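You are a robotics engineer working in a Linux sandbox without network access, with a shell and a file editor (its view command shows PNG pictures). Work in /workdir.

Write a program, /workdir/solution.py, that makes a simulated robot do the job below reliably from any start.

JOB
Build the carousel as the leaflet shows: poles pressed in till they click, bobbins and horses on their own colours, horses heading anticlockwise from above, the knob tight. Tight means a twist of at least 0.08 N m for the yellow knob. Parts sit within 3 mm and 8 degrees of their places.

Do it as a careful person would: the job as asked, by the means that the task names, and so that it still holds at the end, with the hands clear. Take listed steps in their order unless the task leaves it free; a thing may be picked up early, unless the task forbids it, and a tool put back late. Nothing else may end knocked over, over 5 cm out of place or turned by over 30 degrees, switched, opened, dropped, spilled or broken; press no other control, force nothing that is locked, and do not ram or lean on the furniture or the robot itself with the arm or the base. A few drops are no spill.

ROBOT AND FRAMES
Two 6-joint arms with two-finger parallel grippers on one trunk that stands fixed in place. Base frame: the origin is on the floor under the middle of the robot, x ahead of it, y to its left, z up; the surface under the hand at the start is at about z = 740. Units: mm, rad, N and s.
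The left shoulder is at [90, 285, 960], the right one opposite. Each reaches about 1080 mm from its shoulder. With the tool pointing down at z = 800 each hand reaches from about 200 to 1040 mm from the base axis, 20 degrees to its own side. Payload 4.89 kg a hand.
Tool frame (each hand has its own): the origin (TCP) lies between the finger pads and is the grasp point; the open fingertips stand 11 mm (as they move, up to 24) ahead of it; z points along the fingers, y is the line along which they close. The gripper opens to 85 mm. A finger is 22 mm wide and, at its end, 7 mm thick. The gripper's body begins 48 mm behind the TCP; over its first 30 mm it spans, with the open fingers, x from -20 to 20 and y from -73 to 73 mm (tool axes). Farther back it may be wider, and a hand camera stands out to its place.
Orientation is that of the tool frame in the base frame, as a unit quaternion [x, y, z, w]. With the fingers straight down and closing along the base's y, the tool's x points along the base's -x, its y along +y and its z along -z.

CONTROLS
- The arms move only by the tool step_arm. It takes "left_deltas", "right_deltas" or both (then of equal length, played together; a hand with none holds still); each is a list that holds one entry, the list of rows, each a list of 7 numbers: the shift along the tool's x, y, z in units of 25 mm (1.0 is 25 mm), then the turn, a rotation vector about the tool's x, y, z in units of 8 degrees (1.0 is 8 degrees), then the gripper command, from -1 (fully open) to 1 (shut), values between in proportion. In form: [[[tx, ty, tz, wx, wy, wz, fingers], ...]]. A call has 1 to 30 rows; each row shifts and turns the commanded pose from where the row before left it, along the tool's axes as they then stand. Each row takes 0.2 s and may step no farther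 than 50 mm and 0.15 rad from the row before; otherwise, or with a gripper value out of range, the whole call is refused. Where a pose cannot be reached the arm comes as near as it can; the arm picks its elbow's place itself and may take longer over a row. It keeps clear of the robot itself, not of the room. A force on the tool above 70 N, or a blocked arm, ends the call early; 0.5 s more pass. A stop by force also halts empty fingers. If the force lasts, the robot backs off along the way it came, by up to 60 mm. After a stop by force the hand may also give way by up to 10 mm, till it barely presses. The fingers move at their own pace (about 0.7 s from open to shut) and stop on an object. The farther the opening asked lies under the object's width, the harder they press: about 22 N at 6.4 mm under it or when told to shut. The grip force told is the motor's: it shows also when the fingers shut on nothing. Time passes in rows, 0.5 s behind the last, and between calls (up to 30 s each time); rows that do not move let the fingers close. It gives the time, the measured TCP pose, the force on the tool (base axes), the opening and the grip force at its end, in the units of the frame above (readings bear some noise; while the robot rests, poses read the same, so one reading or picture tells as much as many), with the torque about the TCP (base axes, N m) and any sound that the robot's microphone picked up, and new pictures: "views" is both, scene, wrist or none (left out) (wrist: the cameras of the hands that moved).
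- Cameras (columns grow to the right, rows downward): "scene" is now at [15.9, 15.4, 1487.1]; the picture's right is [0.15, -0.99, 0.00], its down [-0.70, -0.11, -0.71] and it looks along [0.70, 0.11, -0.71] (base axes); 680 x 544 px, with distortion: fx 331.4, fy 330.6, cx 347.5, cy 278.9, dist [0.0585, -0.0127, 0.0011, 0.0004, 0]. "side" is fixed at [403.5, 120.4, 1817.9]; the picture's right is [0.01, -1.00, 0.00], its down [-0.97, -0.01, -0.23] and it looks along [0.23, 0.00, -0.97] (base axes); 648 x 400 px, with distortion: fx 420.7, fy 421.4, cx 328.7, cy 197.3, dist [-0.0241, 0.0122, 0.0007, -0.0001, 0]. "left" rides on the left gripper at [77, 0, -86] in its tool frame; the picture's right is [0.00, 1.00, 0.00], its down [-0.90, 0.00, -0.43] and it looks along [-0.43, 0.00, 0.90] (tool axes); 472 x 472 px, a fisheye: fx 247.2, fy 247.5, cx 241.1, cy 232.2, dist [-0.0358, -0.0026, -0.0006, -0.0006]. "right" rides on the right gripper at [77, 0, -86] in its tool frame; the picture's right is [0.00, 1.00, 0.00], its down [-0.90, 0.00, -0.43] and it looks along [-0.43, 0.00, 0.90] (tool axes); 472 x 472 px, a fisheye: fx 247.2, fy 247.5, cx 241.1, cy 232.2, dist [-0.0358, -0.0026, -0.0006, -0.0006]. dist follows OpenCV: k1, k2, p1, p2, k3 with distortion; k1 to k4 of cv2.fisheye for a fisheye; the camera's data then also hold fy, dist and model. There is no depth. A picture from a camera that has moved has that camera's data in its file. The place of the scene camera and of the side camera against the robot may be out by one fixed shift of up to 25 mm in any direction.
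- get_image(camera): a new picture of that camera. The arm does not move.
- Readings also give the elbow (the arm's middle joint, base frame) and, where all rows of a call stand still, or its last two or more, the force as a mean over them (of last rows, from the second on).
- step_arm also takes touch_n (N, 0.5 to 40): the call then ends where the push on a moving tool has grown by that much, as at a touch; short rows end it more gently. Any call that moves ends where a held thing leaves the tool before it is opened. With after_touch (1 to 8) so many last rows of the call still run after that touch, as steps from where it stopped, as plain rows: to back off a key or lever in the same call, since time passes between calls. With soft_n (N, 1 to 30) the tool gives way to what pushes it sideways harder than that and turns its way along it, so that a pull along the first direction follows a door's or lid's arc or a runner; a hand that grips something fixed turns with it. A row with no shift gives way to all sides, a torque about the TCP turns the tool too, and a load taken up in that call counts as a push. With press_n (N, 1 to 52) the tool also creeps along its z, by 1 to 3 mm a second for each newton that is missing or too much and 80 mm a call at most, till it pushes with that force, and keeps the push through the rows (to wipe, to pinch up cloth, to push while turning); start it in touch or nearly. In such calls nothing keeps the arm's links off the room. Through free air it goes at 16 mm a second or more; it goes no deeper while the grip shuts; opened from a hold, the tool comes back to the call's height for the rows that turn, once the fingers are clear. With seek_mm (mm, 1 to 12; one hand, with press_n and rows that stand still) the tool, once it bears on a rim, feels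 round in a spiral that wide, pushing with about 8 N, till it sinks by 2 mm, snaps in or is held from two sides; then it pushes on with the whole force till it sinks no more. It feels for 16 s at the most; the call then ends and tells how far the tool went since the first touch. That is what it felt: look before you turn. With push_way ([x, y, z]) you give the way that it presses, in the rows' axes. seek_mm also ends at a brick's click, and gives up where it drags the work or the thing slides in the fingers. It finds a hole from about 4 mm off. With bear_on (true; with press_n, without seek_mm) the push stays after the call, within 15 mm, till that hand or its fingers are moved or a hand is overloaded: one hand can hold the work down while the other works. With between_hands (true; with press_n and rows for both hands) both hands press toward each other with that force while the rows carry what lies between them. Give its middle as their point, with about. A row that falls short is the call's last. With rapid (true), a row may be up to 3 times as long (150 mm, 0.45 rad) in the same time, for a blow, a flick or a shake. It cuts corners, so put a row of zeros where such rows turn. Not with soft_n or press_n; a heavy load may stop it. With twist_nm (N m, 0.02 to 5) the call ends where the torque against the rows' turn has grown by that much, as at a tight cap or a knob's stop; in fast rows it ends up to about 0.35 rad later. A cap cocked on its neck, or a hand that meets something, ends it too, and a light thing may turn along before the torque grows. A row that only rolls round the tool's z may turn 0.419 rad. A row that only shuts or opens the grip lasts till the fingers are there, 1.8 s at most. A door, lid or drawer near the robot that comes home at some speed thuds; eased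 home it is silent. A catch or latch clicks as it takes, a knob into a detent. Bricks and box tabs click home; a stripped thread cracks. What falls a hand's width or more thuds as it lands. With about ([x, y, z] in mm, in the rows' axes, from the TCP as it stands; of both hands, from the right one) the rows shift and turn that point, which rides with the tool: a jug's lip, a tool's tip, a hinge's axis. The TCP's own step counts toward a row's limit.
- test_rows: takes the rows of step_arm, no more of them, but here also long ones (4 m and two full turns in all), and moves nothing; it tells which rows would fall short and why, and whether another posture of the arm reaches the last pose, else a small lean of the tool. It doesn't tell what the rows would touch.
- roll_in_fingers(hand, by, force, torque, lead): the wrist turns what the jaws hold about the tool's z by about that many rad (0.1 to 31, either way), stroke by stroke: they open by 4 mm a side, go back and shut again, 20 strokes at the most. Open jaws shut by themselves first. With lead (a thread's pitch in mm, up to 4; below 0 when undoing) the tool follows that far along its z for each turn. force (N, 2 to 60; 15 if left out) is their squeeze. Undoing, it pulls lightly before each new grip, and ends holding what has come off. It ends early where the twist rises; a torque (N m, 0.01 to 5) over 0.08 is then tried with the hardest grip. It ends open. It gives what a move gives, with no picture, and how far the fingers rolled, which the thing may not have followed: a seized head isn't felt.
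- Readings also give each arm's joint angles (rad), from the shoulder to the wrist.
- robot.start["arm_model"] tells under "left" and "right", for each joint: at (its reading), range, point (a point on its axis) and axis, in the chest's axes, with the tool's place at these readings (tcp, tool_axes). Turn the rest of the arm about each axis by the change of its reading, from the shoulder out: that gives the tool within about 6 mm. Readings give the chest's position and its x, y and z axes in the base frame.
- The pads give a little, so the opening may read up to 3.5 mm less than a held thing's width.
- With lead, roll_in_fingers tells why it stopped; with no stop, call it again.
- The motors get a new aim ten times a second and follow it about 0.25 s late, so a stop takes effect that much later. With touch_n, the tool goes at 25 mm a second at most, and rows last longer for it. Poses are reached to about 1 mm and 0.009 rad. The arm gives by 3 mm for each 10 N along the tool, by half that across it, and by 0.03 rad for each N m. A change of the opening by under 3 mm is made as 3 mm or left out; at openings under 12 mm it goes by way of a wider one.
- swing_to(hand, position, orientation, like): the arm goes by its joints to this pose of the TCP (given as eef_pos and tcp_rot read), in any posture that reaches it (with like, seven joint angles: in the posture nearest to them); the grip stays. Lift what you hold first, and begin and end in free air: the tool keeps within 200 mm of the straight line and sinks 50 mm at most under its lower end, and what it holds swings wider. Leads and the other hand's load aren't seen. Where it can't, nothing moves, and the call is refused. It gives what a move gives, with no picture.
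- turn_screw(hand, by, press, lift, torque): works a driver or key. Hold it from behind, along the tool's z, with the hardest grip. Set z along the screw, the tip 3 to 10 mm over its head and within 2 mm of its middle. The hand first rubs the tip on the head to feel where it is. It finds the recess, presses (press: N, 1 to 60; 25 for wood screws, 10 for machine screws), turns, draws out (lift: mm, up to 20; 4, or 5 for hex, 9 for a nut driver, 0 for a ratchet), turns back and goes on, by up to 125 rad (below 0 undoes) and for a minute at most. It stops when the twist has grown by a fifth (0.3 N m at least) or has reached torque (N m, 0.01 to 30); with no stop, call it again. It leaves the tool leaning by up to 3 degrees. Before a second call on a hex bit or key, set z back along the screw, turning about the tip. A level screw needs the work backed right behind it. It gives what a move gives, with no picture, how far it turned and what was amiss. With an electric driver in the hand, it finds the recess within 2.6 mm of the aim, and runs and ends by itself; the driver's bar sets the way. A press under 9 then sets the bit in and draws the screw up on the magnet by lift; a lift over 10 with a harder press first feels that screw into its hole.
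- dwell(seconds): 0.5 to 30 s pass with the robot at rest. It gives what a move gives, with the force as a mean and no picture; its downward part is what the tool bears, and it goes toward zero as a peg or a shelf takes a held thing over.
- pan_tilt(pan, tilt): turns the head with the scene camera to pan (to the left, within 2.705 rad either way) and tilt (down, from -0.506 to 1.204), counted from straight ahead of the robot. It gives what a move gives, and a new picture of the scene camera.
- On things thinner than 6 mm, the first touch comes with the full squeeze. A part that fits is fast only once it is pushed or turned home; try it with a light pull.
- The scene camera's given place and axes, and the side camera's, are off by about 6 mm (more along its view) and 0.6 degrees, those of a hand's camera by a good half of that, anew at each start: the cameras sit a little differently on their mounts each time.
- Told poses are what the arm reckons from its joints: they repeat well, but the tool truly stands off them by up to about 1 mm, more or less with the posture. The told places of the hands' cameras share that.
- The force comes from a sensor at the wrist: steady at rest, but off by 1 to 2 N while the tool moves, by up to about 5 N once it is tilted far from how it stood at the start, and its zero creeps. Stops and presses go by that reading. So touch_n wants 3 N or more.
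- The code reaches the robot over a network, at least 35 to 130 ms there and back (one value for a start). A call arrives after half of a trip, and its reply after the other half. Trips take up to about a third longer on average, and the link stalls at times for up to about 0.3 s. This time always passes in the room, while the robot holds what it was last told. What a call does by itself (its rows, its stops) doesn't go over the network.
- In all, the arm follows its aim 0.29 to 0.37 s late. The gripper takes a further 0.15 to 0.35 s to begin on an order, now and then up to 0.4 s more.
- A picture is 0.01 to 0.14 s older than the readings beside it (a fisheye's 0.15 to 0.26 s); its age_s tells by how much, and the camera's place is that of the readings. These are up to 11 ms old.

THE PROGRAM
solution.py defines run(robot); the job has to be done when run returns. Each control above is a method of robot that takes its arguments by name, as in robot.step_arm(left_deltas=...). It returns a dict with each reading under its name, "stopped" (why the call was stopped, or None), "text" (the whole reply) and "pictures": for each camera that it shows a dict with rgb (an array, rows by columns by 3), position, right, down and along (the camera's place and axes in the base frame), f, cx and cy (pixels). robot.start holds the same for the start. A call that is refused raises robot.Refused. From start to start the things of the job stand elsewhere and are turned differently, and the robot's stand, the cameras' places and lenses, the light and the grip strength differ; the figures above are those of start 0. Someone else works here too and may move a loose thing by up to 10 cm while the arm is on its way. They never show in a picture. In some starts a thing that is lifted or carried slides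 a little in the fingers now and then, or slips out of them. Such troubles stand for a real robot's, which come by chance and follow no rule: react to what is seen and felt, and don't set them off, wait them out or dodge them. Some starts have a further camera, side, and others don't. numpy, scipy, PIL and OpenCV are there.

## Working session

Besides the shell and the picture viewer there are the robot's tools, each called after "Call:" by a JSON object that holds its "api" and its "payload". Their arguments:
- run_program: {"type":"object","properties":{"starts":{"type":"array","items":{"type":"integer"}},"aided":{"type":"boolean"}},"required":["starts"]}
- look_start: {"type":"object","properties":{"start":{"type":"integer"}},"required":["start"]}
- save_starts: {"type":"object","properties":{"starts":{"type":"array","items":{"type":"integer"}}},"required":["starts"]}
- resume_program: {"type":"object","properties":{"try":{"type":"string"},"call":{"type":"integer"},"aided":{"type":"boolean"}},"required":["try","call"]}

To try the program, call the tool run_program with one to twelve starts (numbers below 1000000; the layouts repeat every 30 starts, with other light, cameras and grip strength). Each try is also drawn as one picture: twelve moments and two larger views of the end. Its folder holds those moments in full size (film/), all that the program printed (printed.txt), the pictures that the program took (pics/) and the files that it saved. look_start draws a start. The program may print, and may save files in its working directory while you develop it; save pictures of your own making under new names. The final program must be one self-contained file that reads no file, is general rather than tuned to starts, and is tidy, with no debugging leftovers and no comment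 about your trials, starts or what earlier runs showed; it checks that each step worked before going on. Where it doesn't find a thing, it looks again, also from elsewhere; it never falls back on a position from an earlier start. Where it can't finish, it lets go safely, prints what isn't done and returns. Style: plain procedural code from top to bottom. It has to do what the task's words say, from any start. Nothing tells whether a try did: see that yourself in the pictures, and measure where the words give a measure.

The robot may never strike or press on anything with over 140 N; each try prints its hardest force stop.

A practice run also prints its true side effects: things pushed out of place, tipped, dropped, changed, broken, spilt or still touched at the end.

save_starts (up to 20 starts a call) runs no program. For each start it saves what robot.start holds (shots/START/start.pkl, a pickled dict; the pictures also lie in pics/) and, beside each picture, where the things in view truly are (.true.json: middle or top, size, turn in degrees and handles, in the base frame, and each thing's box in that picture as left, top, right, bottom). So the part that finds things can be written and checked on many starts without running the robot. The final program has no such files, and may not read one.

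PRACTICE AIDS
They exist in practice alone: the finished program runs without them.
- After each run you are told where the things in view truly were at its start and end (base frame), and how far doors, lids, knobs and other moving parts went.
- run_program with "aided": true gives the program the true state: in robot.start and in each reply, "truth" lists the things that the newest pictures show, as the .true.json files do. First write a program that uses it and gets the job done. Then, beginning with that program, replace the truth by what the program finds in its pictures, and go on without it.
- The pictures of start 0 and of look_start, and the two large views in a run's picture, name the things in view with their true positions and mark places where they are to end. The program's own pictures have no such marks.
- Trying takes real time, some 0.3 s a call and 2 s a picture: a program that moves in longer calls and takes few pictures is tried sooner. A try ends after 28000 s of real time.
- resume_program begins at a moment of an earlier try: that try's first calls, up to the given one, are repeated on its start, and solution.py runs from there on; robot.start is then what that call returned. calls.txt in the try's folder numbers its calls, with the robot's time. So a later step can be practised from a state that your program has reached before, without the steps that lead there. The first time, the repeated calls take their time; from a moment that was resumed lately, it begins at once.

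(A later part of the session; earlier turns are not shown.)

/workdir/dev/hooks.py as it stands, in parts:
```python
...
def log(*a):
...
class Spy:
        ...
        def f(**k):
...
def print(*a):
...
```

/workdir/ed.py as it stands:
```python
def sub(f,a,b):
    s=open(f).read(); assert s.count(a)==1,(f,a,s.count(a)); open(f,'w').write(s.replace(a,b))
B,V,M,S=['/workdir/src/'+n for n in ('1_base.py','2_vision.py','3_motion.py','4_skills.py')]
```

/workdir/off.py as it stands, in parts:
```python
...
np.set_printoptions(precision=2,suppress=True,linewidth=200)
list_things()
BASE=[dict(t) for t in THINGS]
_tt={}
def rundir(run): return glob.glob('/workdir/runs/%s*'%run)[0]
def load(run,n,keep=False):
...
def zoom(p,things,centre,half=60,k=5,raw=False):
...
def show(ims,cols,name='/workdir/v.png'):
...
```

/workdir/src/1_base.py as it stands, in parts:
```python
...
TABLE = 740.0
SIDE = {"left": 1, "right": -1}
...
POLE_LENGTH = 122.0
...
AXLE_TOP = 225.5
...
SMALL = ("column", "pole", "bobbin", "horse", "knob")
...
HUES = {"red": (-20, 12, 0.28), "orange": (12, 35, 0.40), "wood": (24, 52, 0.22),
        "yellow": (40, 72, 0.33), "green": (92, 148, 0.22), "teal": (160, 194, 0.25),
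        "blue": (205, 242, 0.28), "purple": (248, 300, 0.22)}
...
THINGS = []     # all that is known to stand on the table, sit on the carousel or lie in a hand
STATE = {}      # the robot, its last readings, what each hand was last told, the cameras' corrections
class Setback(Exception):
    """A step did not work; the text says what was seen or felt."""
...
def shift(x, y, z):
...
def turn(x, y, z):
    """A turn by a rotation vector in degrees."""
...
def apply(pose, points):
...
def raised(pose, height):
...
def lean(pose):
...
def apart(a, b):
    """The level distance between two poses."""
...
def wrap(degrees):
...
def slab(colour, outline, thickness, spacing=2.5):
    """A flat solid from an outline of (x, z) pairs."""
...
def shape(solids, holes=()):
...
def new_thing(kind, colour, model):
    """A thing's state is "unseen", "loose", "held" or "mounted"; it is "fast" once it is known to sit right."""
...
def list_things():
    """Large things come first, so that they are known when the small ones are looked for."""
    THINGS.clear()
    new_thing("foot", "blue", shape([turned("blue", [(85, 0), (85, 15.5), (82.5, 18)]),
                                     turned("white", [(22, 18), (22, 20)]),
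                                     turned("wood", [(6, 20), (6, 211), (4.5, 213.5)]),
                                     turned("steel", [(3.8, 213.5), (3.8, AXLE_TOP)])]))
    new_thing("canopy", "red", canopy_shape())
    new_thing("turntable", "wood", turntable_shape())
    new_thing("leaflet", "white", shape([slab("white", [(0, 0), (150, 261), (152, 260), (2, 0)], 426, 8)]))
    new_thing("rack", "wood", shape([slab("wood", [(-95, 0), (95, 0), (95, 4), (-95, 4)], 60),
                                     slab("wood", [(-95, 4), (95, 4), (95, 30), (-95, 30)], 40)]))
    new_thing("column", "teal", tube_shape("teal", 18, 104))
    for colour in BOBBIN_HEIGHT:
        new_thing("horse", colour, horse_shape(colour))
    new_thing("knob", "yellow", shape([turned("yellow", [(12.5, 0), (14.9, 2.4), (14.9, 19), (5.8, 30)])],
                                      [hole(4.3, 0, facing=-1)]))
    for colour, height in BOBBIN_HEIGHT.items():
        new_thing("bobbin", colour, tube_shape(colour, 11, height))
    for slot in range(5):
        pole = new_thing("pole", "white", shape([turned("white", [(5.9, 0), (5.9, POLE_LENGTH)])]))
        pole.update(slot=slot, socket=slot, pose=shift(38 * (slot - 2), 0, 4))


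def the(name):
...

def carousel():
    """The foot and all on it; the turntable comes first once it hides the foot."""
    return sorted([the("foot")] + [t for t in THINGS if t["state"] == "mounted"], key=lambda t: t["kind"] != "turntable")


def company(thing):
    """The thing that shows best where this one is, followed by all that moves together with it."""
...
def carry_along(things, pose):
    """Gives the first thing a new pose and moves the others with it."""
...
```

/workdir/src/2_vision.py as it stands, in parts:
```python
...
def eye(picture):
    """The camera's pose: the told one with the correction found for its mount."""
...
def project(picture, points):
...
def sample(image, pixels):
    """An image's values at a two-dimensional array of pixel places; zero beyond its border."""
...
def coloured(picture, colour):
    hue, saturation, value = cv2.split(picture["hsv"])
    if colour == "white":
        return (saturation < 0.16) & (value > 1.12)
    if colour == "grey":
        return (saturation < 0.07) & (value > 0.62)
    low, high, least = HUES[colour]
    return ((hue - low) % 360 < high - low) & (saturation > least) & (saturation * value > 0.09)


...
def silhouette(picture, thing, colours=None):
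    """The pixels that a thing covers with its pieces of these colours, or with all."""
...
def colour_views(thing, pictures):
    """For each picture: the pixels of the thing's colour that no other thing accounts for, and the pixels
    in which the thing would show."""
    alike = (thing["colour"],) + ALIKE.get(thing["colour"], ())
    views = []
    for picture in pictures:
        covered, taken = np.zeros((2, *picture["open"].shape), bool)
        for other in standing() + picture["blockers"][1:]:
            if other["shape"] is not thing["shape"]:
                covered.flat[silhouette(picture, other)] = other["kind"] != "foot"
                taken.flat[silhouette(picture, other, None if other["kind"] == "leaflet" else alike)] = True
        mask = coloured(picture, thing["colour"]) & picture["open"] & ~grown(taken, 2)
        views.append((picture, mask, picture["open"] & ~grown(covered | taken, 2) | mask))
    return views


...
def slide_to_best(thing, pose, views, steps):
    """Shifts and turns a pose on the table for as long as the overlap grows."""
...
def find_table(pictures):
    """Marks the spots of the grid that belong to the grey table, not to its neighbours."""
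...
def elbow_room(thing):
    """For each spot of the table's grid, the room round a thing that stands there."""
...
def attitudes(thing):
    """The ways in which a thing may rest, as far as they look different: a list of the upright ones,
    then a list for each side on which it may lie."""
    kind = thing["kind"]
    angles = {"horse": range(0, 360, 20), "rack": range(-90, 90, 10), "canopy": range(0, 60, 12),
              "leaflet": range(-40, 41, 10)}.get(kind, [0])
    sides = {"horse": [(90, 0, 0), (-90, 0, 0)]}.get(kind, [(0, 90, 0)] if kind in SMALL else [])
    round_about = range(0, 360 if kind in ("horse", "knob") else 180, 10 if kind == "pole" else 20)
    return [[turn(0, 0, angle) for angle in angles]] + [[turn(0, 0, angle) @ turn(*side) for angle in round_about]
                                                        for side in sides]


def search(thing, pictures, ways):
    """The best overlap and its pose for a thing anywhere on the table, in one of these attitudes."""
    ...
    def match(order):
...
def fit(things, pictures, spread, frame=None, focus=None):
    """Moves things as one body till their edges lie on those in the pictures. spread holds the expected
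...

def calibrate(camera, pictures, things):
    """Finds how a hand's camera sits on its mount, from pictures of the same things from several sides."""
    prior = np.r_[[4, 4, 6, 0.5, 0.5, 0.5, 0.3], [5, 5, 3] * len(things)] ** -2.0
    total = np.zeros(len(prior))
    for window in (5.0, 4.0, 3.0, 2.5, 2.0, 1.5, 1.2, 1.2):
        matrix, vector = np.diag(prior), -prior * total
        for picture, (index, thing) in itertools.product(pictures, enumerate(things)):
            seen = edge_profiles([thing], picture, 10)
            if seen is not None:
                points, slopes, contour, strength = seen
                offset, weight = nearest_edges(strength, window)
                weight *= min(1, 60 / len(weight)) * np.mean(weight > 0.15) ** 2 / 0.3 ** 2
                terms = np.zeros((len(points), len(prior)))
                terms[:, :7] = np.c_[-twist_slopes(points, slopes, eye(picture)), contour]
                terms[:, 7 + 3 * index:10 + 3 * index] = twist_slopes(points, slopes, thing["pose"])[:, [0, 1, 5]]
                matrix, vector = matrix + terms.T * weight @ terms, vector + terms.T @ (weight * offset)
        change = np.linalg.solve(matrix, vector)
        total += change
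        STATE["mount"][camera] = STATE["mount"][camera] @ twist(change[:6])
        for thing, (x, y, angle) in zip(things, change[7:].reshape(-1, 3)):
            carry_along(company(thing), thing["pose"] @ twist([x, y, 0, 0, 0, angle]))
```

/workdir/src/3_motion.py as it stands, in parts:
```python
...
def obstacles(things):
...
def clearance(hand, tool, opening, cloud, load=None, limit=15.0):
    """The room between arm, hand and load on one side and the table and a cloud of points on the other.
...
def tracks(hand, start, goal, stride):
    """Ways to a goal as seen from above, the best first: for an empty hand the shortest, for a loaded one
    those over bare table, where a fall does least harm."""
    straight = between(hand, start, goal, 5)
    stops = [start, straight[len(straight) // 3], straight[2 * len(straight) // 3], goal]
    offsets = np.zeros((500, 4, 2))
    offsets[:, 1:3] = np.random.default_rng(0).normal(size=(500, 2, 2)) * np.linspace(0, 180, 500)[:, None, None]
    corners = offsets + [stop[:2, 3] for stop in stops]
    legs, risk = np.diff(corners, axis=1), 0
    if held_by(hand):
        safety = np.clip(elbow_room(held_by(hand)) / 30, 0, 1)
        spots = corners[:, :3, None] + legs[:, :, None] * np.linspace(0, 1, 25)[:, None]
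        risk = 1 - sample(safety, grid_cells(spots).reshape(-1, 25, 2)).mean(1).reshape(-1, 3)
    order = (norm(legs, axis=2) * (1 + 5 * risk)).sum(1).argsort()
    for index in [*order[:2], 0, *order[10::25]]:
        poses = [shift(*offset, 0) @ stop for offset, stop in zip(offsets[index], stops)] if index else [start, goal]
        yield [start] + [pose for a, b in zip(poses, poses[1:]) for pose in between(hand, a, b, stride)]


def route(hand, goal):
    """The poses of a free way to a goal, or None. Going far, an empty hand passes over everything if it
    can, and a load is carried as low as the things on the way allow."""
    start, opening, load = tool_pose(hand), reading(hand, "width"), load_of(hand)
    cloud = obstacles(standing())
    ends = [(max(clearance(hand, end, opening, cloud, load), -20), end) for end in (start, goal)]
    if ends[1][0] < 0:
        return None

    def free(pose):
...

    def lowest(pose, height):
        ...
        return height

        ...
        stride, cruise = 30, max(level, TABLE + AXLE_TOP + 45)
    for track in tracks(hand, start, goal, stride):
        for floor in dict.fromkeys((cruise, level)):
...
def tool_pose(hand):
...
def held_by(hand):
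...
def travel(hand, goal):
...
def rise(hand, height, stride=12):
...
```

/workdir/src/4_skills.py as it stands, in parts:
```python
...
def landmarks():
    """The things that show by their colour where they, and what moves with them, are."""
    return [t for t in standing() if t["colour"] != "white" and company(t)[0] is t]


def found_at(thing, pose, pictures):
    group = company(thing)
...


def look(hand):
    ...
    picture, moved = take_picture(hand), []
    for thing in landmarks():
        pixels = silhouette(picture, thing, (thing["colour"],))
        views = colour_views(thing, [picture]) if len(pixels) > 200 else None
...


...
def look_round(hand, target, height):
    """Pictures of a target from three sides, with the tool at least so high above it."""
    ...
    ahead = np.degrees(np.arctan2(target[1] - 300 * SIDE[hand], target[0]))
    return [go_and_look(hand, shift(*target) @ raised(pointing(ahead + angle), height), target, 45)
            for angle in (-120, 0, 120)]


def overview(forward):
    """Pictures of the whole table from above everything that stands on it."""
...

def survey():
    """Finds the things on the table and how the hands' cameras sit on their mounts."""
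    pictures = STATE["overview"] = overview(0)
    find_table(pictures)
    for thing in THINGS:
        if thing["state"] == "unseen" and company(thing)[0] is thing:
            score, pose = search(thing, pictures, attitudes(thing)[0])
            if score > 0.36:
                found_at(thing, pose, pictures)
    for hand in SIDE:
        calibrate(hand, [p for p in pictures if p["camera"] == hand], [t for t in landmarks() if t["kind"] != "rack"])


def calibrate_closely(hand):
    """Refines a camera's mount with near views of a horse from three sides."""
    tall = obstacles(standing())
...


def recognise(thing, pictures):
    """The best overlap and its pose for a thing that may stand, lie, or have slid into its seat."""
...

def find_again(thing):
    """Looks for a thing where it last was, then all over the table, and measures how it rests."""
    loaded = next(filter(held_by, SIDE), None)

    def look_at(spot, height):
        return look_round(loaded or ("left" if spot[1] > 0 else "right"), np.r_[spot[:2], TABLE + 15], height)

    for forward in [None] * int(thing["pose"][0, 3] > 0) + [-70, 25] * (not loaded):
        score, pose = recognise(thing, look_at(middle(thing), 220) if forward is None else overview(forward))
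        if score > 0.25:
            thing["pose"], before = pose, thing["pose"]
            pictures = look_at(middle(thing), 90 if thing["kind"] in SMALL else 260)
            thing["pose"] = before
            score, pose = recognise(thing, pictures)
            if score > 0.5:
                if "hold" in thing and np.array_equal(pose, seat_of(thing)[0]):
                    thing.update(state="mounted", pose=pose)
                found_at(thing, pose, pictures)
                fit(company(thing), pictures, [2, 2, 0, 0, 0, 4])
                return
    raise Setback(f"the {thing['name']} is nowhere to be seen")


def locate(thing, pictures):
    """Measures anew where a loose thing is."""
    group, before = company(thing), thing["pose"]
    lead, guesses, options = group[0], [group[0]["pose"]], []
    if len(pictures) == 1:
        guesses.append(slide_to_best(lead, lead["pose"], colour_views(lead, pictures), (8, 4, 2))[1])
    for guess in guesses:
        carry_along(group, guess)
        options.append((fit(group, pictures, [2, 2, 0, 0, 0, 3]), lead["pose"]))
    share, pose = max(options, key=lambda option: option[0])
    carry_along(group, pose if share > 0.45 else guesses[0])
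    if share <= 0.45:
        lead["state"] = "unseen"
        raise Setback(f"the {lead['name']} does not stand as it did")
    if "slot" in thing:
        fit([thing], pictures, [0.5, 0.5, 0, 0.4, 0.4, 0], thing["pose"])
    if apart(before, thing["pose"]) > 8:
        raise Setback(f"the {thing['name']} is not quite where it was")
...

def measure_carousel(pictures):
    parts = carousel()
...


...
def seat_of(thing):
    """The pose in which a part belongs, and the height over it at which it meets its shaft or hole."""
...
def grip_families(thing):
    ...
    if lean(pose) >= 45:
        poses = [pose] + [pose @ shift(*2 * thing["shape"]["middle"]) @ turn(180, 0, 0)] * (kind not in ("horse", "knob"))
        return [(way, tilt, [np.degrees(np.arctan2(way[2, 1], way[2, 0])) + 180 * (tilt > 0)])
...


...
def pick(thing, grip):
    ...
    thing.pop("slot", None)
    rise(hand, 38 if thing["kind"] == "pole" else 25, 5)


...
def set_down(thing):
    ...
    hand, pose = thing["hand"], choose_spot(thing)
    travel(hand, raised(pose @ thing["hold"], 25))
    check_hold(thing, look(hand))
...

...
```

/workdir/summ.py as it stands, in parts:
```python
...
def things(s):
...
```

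View /workdir/v.png

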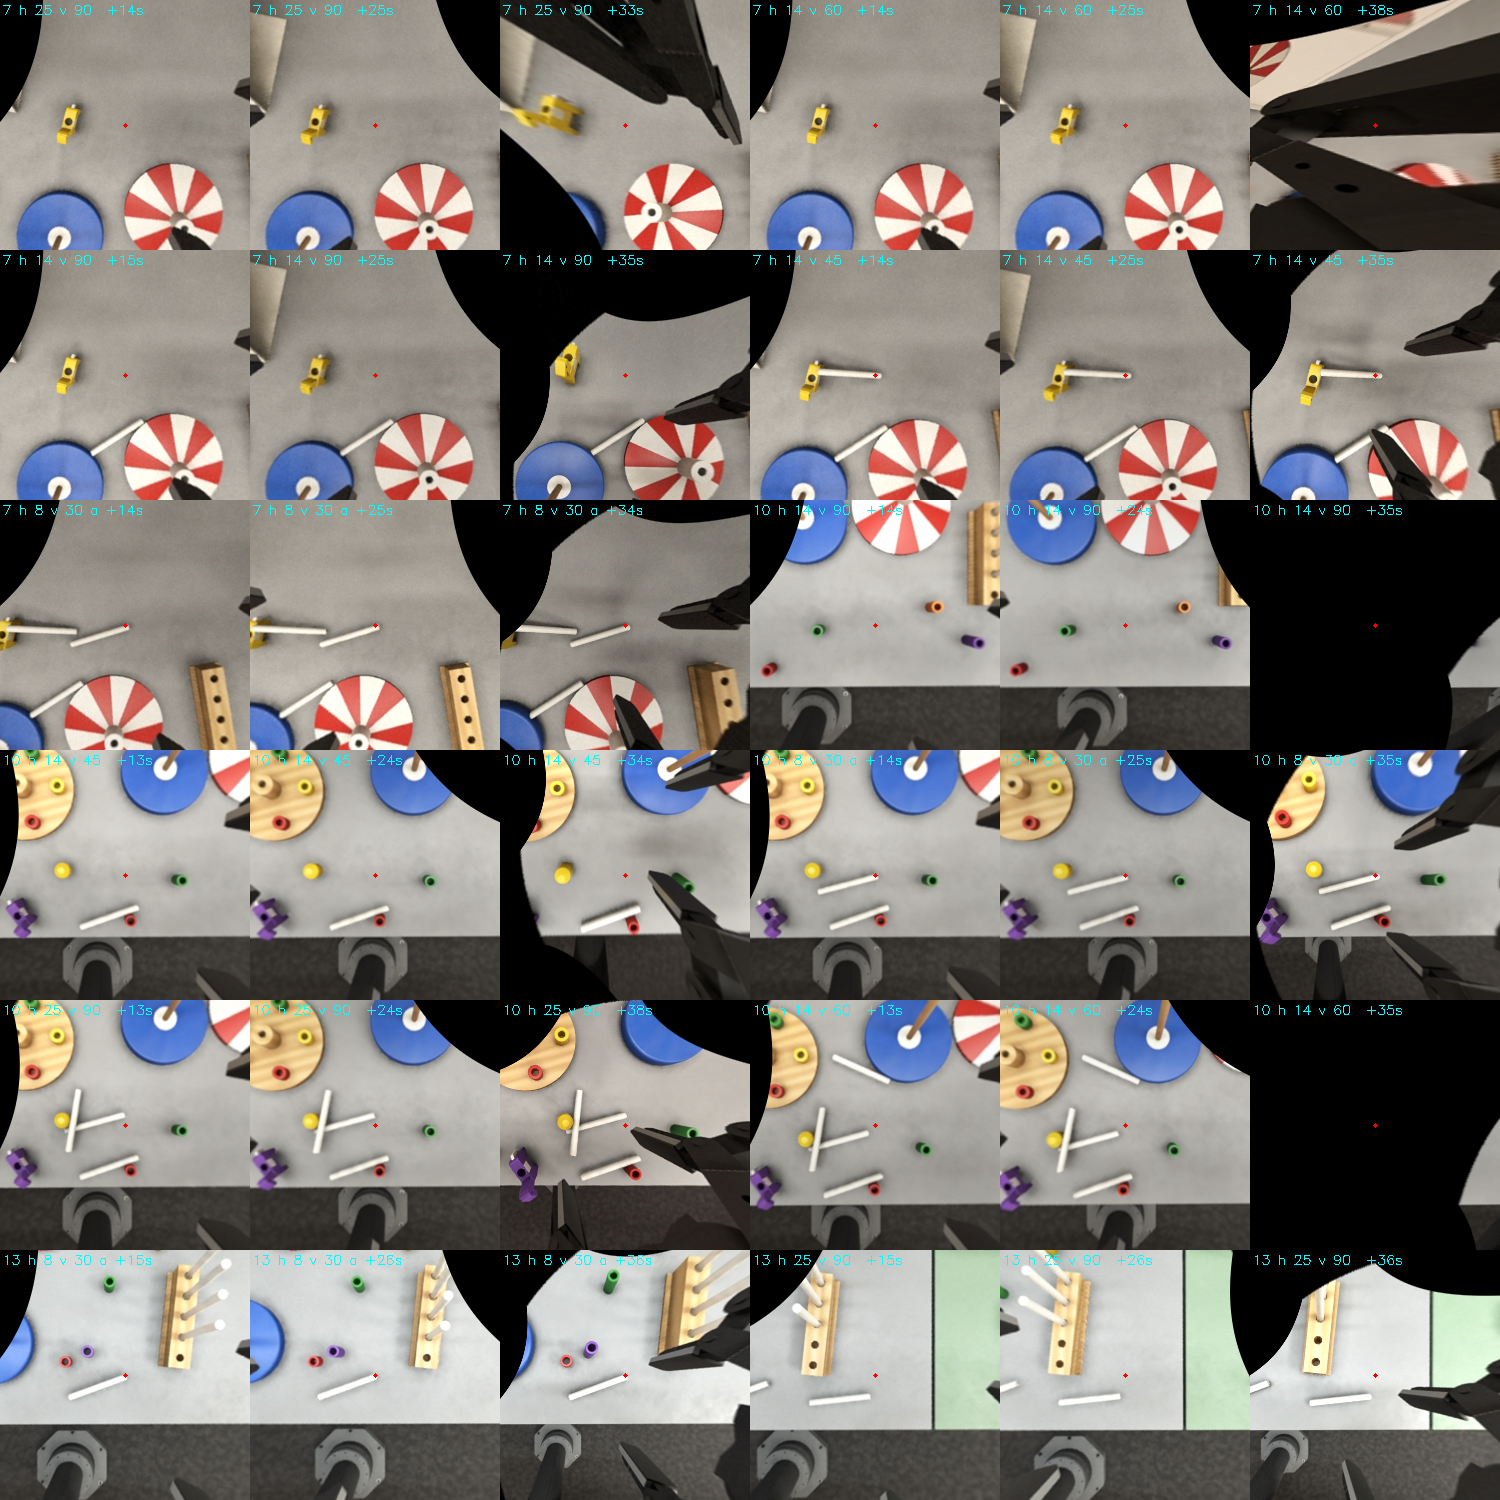

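```bash
cd /workdir && grep -h "search orange horse" runs/017_start7/log.txt | head -3;  grep -h "search purple horse" runs/017_start13/log.txt | head -3; n=$(grep -n "no free way" runs/017_start13/log.txt | head -1 | cut -d: -f1); sed -n "$((n-5)),$((n))p" runs/017_start13/log.txt | cut -c1-170; grep -n "fit pole.* 1 pics.*lean 90" runs/017_start1[03]/log.txt | cut -c1-200
cat > t1.py <<'E'
from off import *
import re
def bright(p):
    h,s,v=cv2.split(p['hsv']); pale=np.float32((s<0.16)&(v>0.62))
    return (pale>0)&(v*cv2.blur(pale,(45,45))>1.07*cv2.blur(v*pale,(45,45)))
ims=[]
for run in ('017_start13','017_start10','017_start7'):
    n=int(re.search(r'fit pole loose 1 pics \[(\d+), \d+, \d+\]',open(rundir(run)+'/log.txt').read())[1])
    p=load(run,n); ims+=[p['rgb'],np.uint8(np.dstack([bright(p)&p['open']]*3)*255)]
    if run=='017_start13': z=[cv2.resize(zoom(p,[],c,20,10,True),(472,472)) for c in ([628,-251,746],[590,-140,746])]
show(ims+z,4)
E
python3 t1.py
```

```text
   search orange horse 0.54 [ 505.6 -140.9  740. ] lean 0 TRUE-err [-7.   5.  -0.5] tilt 0 yaw 0.6 dt 2.1
   search orange horse 0.86 [ 507.6 -141.9  740. ] lean 0 TRUE-err [-5.   4.  -0.5] tilt 0 yaw -0.2 dt 0.2
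   search purple horse 0.60 [551.8 196.5 740. ] lean 0 TRUE-err [-1.  -4.  -0.5] tilt 0 yaw 2.6 dt 4.4
   search purple horse 0.86 [552.9 199.5 740. ] lean 0 TRUE-err [ 0.  -1.  -0.5] tilt 0 yaw 0.2 dt 0.4
   search purple horse 0.25 [529.5 202.  740. ] lean 0 TRUE-err [-25.    6.   -0.5] tilt 0 yaw -143.8 dt 0.1
   fit pole loose 1 pics [238, 241] share 0.99 moved [-0.8  0.2  0. ] [ 0.  -0.2  0. ] at [ 778.5 -361.9  744. ] lean 0.2 
#242 t535 pick/settle r 3  [ 777.6 -361.6  887.7] F [-0.3  0.   0.4] Mz 0.020 w 31.6 g 0.0 
#243 t537 pick/lower r 7 {'touch_n': 5} [ 778.1 -361.6  862.4] F [ 0.1  0.1 -0.2] Mz 0.010 w 31.6 g 0.0 
#244 t539 pick/set_fingers r 2  [ 778.1 -361.6  862.5] F [0.3 0.1 0.2] Mz 0.020 w 12.0 g 43.4 
#246 t542 rise/move r 8  [ 777.8 -362.   900. ] F [ 0.2  0.  -1.2] Mz -0.010 w 12.0 g 43.9 
PRINT Trying again: the right arm has no free way.
runs/017_start10/log.txt:177:   fit pole loose 1 pics [239, 242, 245] share 0.00 moved [-3.2  1.2  0. ] [ 0.  -0.   1.2] at [658.5 186.5 745.9] lean 90.0 
runs/017_start10/log.txt:209:   fit pole loose 1 pics [275, 278, 281] share 1.00 moved [-0.1 -0.8 -0. ] [ 0.   0.  -8.9] at [730.7 479.  745.9] lean 90.0 
runs/017_start10/log.txt:241:   fit pole loose 1 pics [311, 314, 317] share 0.30 moved [ 0.4 -0.5  0. ] [-0.  -0.  -0.3] at [678.1   7.8 745.9] lean 90.0 
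runs/017_start10/log.txt:313:   fit pole loose 1 pics [420, 423, 426] share 0.03 moved [-0.   2.1  0. ] [0.  0.  0.2] at [ 635.8 -104.6  745.9] lean 90.0 
runs/017_start13/log.txt:76:   fit pole loose 1 pics [81, 84, 87] share 0.96 moved [ 1.7 -2.6  0. ] [ 0.   0.  -0.4] at [ 629.4 -253.9  745.9] lean 90.0 TRUE-err [ 0.7  0.4 -0.2] tilt 90
runs/017_start13/log.txt:109:   fit pole loose 1 pics [117, 120, 123] share 0.87 moved [ 0.7 -1.1  0. ] [-0.  -0.  -0.4] at [ 602.2 -457.8  745.9] lean 90.0 TRUE-err [ 0.7 -0.1 -0.2] tilt 90
```

View /workdir/v.png

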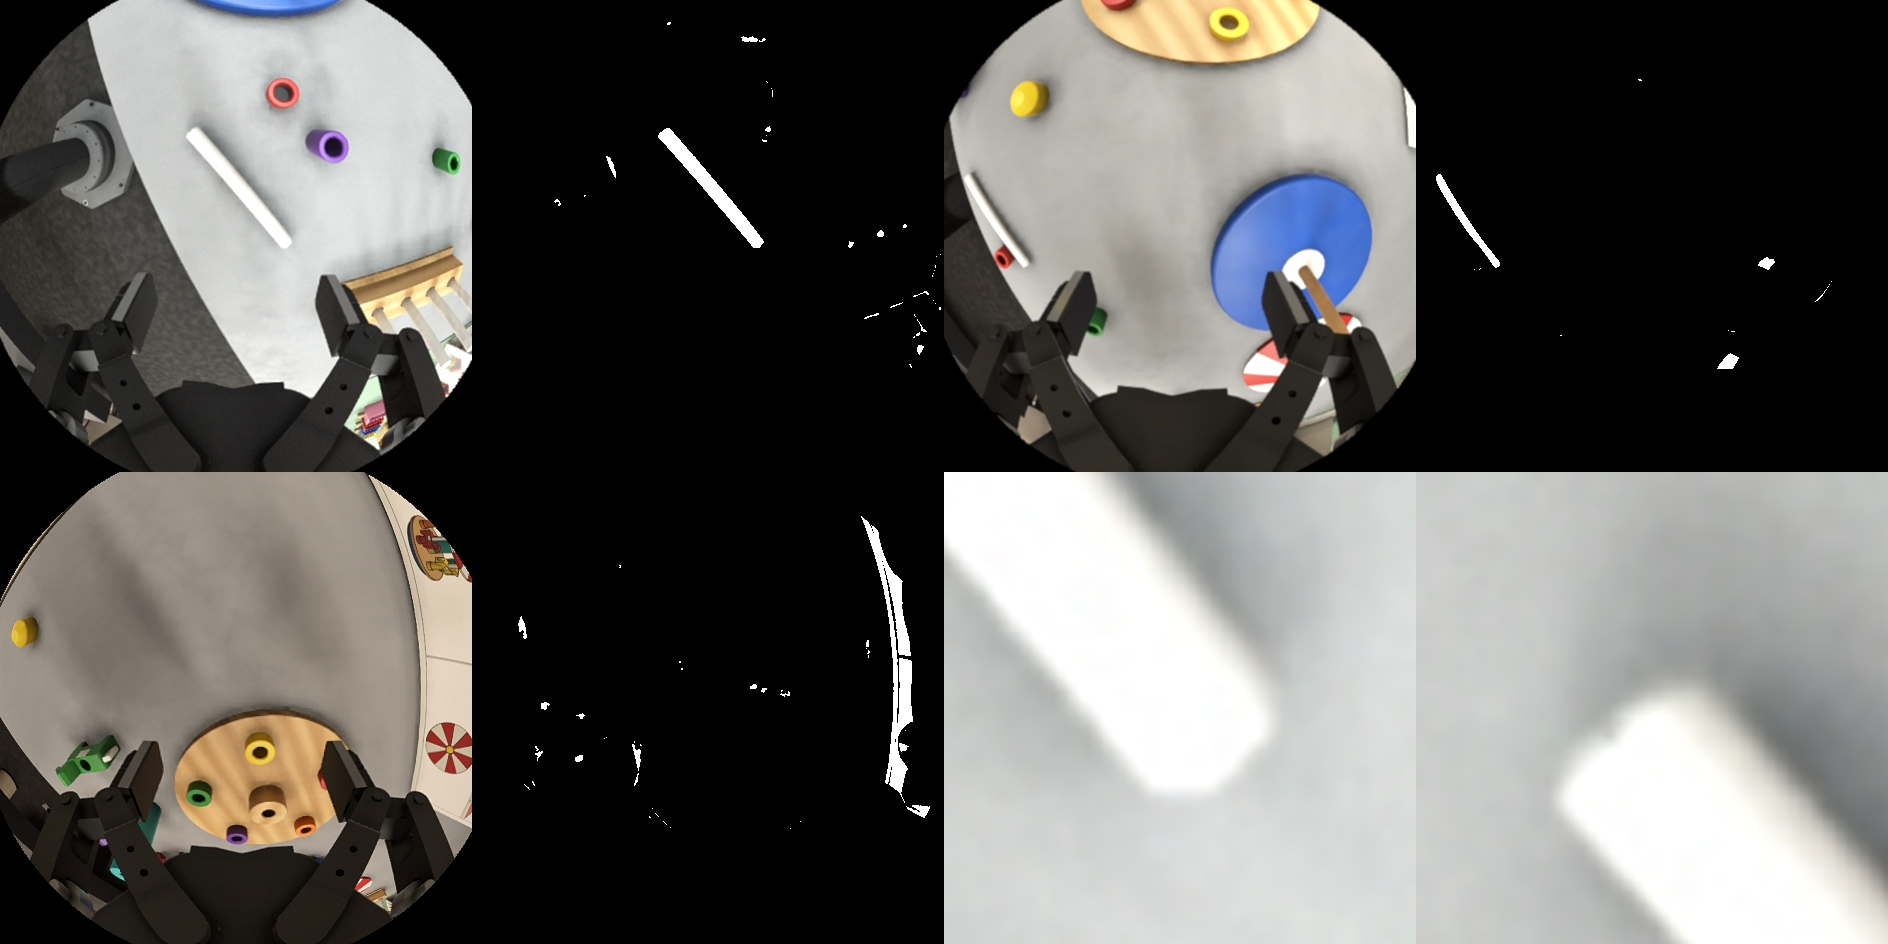

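```bash
cd /workdir && python3 - <<'E'
from ed import *
sub(V,'''    if colour == "white":
        return (saturation < 0.16) & (value > 1.12)
''','''    if colour == "paper":
        return (saturation < 0.16) & (value > 1.12)
    if colour == "white":       # brighter than the table round about
        pale = np.float32((saturation < 0.16) & (value > 0.62))
        return (pale > 0) & (value > 1.07 * (cv2.blur(value * pale, (45, 45)) + 0.1) / (cv2.blur(pale, (45, 45)) + 0.11))
''')
sub(B,'''new_thing("leaflet", "white", shape([slab("white",''','''new_thing("leaflet", "paper", shape([slab("paper",''')
sub(B,'''[(5.9, 0), (5.9, POLE_LENGTH)]''','''[(4, 0), (5.9, 2), (5.9, POLE_LENGTH)]''')
sub(V,'''                covered.flat[silhouette(picture, other)] = other["kind"] != "foot"
                taken.flat[silhouette(picture, other, None if other["kind"] == "leaflet" else alike)] = True
''','''                covered.flat[silhouette(picture, other)] |= other["kind"] != "foot"
                taken.flat[silhouette(picture, other, alike + ("paper",))] = True
''')
sub(V,'''    sides = {"horse": [(90, 0, 0), (-90, 0, 0)]}.get(kind, [(0, 90, 0)] if kind in SMALL else [])
    round_about = range(0, 360 if kind in ("horse", "knob") else 180, 10 if kind == "pole" else 20)
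''','''    sides = {"horse": [(90, 0, 0), (-90, 0, 0)],
             "pole": [(0, 90 - slope, 0) for slope in (0, 10, 20, 32, 44)]}.get(kind, [(0, 90, 0)] * (kind in SMALL))
    round_about = range(0, 360, 10 if kind == "pole" else 20)
''')
sub(V,'''    then a list for each side on which it may lie."""''','''    then a list for each side on which it may lie or slope at which it may lean."""''')
sub(V,'''def calibrate(camera''','''def fit_best(things, pictures, guesses, frame=None):
    """Fits things from several (pose, spread, doubt) and keeps what, less its doubt, matches best."""
    results = []
    for pose, spread, doubt in guesses:
        carry_along(things, pose)
        results.append((fit(things, pictures, spread, frame), doubt, things[0]["pose"]))
    share, _, pose = max(results, key=lambda result: result[0] - result[1])
    carry_along(things, pose)
    return share


def taper(picture, pose):
    """How much of its corners a pole lacks at the end that a pose has as its origin."""
    across = np.cross(pose[:3, 2], eye(picture)[:3, 3] - pose[:3, 3])
    a, b = np.mgrid[-4:8:0.1, -9:9:0.1]
    patch = sample(picture["hsv"][..., 2] * (1 - picture["hsv"][..., 1]), project(
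        picture, pose[:3, 3] + a[..., None] * pose[:3, 2] + b[..., None] * across / norm(across)))
    inside = patch > (np.median(patch[(a > 3) & (abs(b) < 4)]) + np.median(patch[a < -2.5])) / 2
    labels = cv2.connectedComponents(np.uint8(inside))[1]
    a, b = a[labels == labels[-10, 90]], b[labels == labels[-10, 90]]
    return ((a + b).min() + (a - b).min() + np.ptp(b)) / 2 - a.min()


def calibrate(camera''')
sub(M,'''        safety = np.clip(elbow_room(held_by(hand)) / 30, 0, 1)''','''        safety = np.clip(elbow_room(held_by(hand)) / (20 + held_by(hand)["shape"]["middle"][2]), 0, 1)''')
s=open(M).read()
i=s.index('    ends = [(max(clearance(hand, end'); j=s.index('    for track in tracks(')
s=s[:i]+'''    gently = bool(load) and held_by(hand)["kind"] == "pole"     # a pole that falls with any speed rolls far

    def room(pose):
        return clearance(hand, raised(pose, 6 * gently), opening, cloud, load)

    def free(pose):
        return room(pose) > min(13, *(at_end - 1.5 + 0.25 * apart(pose, end) for at_end, end in ends))

    def lowest(pose, height):
        while height < 1200 and not free(raised(pose, height - pose[2, 3])):
            height += 6 if gently else 15
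        return height

    ends = [(max(room(end), -20), end) for end in (start, goal)]
    if ends[1][0] < 0:
        return None
    level, far = min(start[2, 3], goal[2, 3]), apart(start, goal) > 150
    stride, cruise = 6 if gently else 15, level
    if far and load:
        cruise = min(level, start[2, 3] - obstacles([held_by(hand)])[:, 2].min() + TABLE + 14 - 6 * gently)
    elif far:
        stride, cruise = 30, max(level, TABLE + AXLE_TOP + 45)
'''+s[j:]
open(M,'w').write(s)
sub(S,'''if t["colour"] != "white" and company(t)[0] is t]''','''if t["colour"] in HUES and company(t)[0] is t]''')
sub(S,'''    for thing in landmarks():
        pixels = silhouette(''','''    for thing in [] if missing() else landmarks():
        pixels = silhouette(''')
sub(S,'''def found_at(''','''def missing():
    """The things to be looked for, a fallen one first, since it may hide others."""
    return sorted((t for t in THINGS if t["state"] == "unseen" and company(t)[0] is t), key=lambda t: "hold" not in t)


def found_at(''')
sub(S,'''            for thing in THINGS:
                if thing["state"] == "unseen" and company(thing)[0] is thing:
                    find_again(thing)
''','''            for thing in missing():
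                find_again(thing)
''')
s=open(S).read()
i=s.index('def survey():'); j=s.index('def calibrate_closely')
s=s[:i]+'''def survey():
    """Finds the things on the table, then how the hands' cameras sit on their mounts, then the things anew."""
    pictures = STATE["overview"] = overview(0)
    find_table(pictures)
    for cameras in (SIDE, ()):
        list_things()
        for thing in missing():
            score, pose = search(thing, pictures, attitudes(thing)[0])
            if score > 0.36:
                found_at(thing, pose, pictures)
        for hand in cameras:
            calibrate(hand, [p for p in pictures if p["camera"] == hand], [t for t in landmarks() if t["kind"] != "rack"])


'''+s[j:]
i=s.index('def find_again'); j=s.index('def measure_carousel')
s=s[:i]+'''def find_again(thing):
    """Looks for a thing where it last was, then all over the table, and measures how it rests."""
    loaded = next(filter(held_by, SIDE), None)

    def look_at(pose, height):
        spot = np.clip(apply(pose, thing["shape"]["middle"]), [0, -700, TABLE + 15], [950, 700, TABLE + 15])
        return look_round(loaded or ("left" if spot[1] > 0 else "right"), spot, height)

    for forward in [None] * int(thing["pose"][0, 3] > 0) + [-70, 25] * (not loaded):
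        score, pose = recognise(thing, look_at(thing["pose"], 220) if forward is None else overview(forward))
        if score > 0.25:
            pictures = look_at(pose, 90 if thing["kind"] in SMALL else 260)
            score, pose = recognise(thing, pictures)
            if score > 0.5:
                break
    else:
        raise Setback(f"the {thing['name']} is nowhere to be seen")
    if "hold" in thing and np.array_equal(pose, seat_of(thing)[0]):
        thing.update(state="mounted", pose=pose)
        return found_at(thing, pose, pictures) if thing["kind"] == "turntable" else None
    found_at(thing, pose, pictures)
    flat = abs(wrap(4 * lean(pose))) < 4
    guesses = [(thing["pose"], [2, 2, 0, 0, 0, 4], 0), (thing["pose"], [3, 3, 4, 4, 4, 4], 0.2 * flat)]
    fit_best(company(thing), pictures, guesses[:1 + ("hold" in thing)])
    if thing["kind"] == "pole" and lean(pose) > 30:
        ends = [thing["pose"], upended(thing)]
        thing["pose"] = max(ends, key=lambda end: np.median([taper(picture, end) for picture in pictures]))


def locate(thing, pictures):
    """Measures anew where a loose thing is."""
    group, before = company(thing), thing["pose"]
    lead, poses = group[0], [group[0]["pose"]]
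    if len(pictures) == 1:
        poses.append(slide_to_best(lead, lead["pose"], colour_views(lead, pictures), (8, 4, 2))[1])
    if fit_best(group, pictures, [(pose, [2, 2, 0, 0, 0, 3], 0) for pose in poses]) < 0.45:
        carry_along(group, poses[0])
        lead["state"] = "unseen"
        raise Setback(f"the {lead['name']} does not stand as it did")
    if "slot" in thing:
        fit([thing], pictures, [0.5, 0.5, 0, 0.4, 0.4, 0], thing["pose"])
    if apart(before, thing["pose"]) > 8:
        raise Setback(f"the {thing['name']} is not quite where it was")


def check_hold(thing, picture):
    """Measures how a part lies in the fingers: as it did, if the picture allows that, or else slid or swung."""
    tool, before = tool_pose(thing["hand"]), thing["pose"]
    pads, wide = tool @ shift(0, 0, 12), [2, 0.6, 3, 0.2, 3, 0.4]
    guesses = [(before, [0.7, 0.6, 0.5, 0.2, 0.5, 0.4], 0), (before, wide, 0.25)]
    if fit_best([thing], [picture], guesses, pads) < 0.5:
        swung = [pads @ turn(0, angle, 0) @ inv(pads) @ raised(before, -6) for angle in range(-36, 37, 6)]
        fit_best([thing], [picture], guesses + [(pose, wide, 0.35) for pose in swung], pads)
    thing["hold"] = inv(thing["pose"]) @ tool
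    picture["blockers"][1] = dict(thing)


'''+s[j:]
open(S,'w').write(s)
sub(S,'''        poses = [pose] + [pose @ shift(*2 * thing["shape"]["middle"]) @ turn(180, 0, 0)] * (kind not in ("horse", "knob"))''','''        poses = [pose] + [upended(thing)] * (kind in ("column", "bobbin"))''')
sub(B,'''def carousel():''','''def upended(thing):
    """The pose of a round thing with its two ends exchanged."""
    return thing["pose"] @ shift(0, 0, thing["shape"]["corners"][:, 2].max()) @ turn(180, 0, 0)


def carousel():''')
sub(S,'''target, 45)
            for angle in (-120, 0, 120)]''','''target, 55)
            for angle in (-120, 0, 120)]''')
sub(S,'''    rise(hand, 38 if thing["kind"] == "pole" else 25, 5)''','''    rise(hand, 34 if thing["kind"] == "pole" else 16, 5)''')
sub(S,'''    travel(hand, raised(pose @ thing["hold"], 25))''','''    travel(hand, raised(pose @ thing["hold"], 18))''')
sub(S,'''    list_things()
    try:''','''    try:''')
E
cat > t1.py <<'E'
from off import *
import os,re,time
ims=[]
for run in ('017_start7','017_start10','017_start13','017_start12'):
    L=open(rundir(run)+'/log.txt').read().split('\n')
    ns=sorted(int(f[:-4]) for f in os.listdir(rundir(run)+'/snap') if f[0].isdigit())
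    known={}
    for k,(i,l) in enumerate([(i,l) for i,l in enumerate(L) if 'DROP' in l]):
        n0=int(re.match(r'#(\d+)',L[i-1])[1]); spot=np.array(re.search(r'\[(.*)\]',l)[1].split(),float)
        P=[load(run,n) for n in [k for k in ns if k>n0][:3]]
        the('leaflet')['colour']='paper'
        poles=[t for t in THINGS if t['kind']=='pole']
        for j,p in known.items(): poles[j]['pose']=p
        t=poles[k]; t['state']='unseen'; t0=time.time()
        sc,pose=recognise(t,P); t['pose']=pose
        sh=fit_best([t],P,[(pose,[2,2,0,0,0,4],0),(pose,[3,3,4,4,4,4],.2*(lean(pose)>89))])
        ends=[t['pose'],upended(t)]
        print(run[4:],l[11:21],'score %.2f lean %.0f share %.2f'%(sc,lean(pose),sh),[e[:3,3].round() for e in ends],'d',[round(norm(e[:2,3]-spot[:2])) for e in ends],np.array([[taper(p,e) for p in P] for e in ends]).round(1).tolist(),'%.0fs'%(time.time()-t0))
        known[k]=t['pose'] if sc>.5 else shift(0,2000,0)
E
python3 t1.py
```

```text
start7 h 25 v 90  score 0.62 lean 70 share 0.66 [array([941.,  -8., 752.]), array([1051.,  -54.,  781.])] d [223, 250] [[1.0, 1.3, 2.0], [0.8, 2.4, 2.7]] 5s
start7 h 14 v 60  score 0.54 lean 70 share 0.39 [array([ 449., -246.,  745.]), array([ 508., -148.,  787.])] d [412, 358] [[3.4, 0.0, 3.3], [3.5, 0.0, 0.4]] 4s
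start7 h 14 v 90  score 0.59 lean 58 share 0.85 [array([ 949., -714.,  744.]), array([ 951., -611.,  809.])] d [506, 405] [[1.4, 0.2, 0.0], [2.9, 0.2, 0.0]] 4s
start7 h 14 v 45  score 0.81 lean 80 share 0.98 [array([ 871., -239.,  745.]), array([ 880., -119.,  767.])] d [11, 109] [[2.5, 2.6, 2.4], [2.4, 2.3, 2.5]] 5s
start7 h 8 v 30 a score 0.80 lean 90 share 0.89 [array([ 845., -226.,  746.]), array([ 881., -343.,  746.])] d [116, 8] [[2.2, 2.6, 3.2], [1.6, 2.0, 1.7]] 4s
start10 h 14 v 90  score 0.57 lean 70 share 0.92 [array([ 998., -745.,  734.]), array([ 894., -693.,  770.])] d [592, 486] [[0.2, 0.0, 0.0], [0.5, 0.2, 0.0]] 4s
start10 h 14 v 45  score 0.54 lean 90 share 0.58 [array([489., 155., 746.]), array([488., 277., 746.])] d [267, 380] [[0.5, 2.6, 1.2], [0.0, 2.8, 3.4]] 4s
start10 h 8 v 30 a score 0.73 lean 90 share 0.93 [array([575.,  30., 746.]), array([605., -88., 746.])] d [119, 5] [[2.4, 2.5, 2.5], [1.7, 2.6, 2.1]] 4s
start10 h 25 v 90  score 0.60 lean 90 share 0.87 [array([558.,  33., 746.]), array([678.,  10., 746.])] d [128, 117] [[2.4, 2.6, 1.3], [2.4, 2.5, 2.3]] 5s
start10 h 14 v 60  score 0.59 lean 80 share 0.31 [array([526., 254., 745.]), array([498., 371., 767.])] d [369, 489] [[0.0, 0.2, 2.7], [0.0, 0.0, 1.9]] 3s
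start13 h 8 v 30 a score 0.65 lean 58 share 0.33 [array([ 921., -559.,  752.]), array([ 836., -505.,  822.])] d [421, 325] [[0.2, 0.1, 0.0], [0.0, 1.5, 0.0]] 3s
start13 h 25 v 90  score 0.81 lean 90 share 0.93 [array([ 602., -458.,  746.]), array([ 589., -337.,  746.])] d [43, 142] [[1.8, 1.8, 2.0], [2.1, 2.8, 2.8]] 4s
start13 h 14 v 60  score 0.61 lean 58 share 0.93 [array([ 978., -605.,  730.]), array([1026., -513.,  794.])] d [517, 453] [[0.0, 0.8, 0.0], [2.2, 0.5, 0.0]] 3s
start12 h 25 v 90  score 0.84 lean 70 share 0.89 [array([ 618., -234.,  745.]), array([ 590., -125.,  793.])] d [18, 131] [[2.2, 2.4, 2.8], [2.2, 2.2, 2.4]] 4s
```

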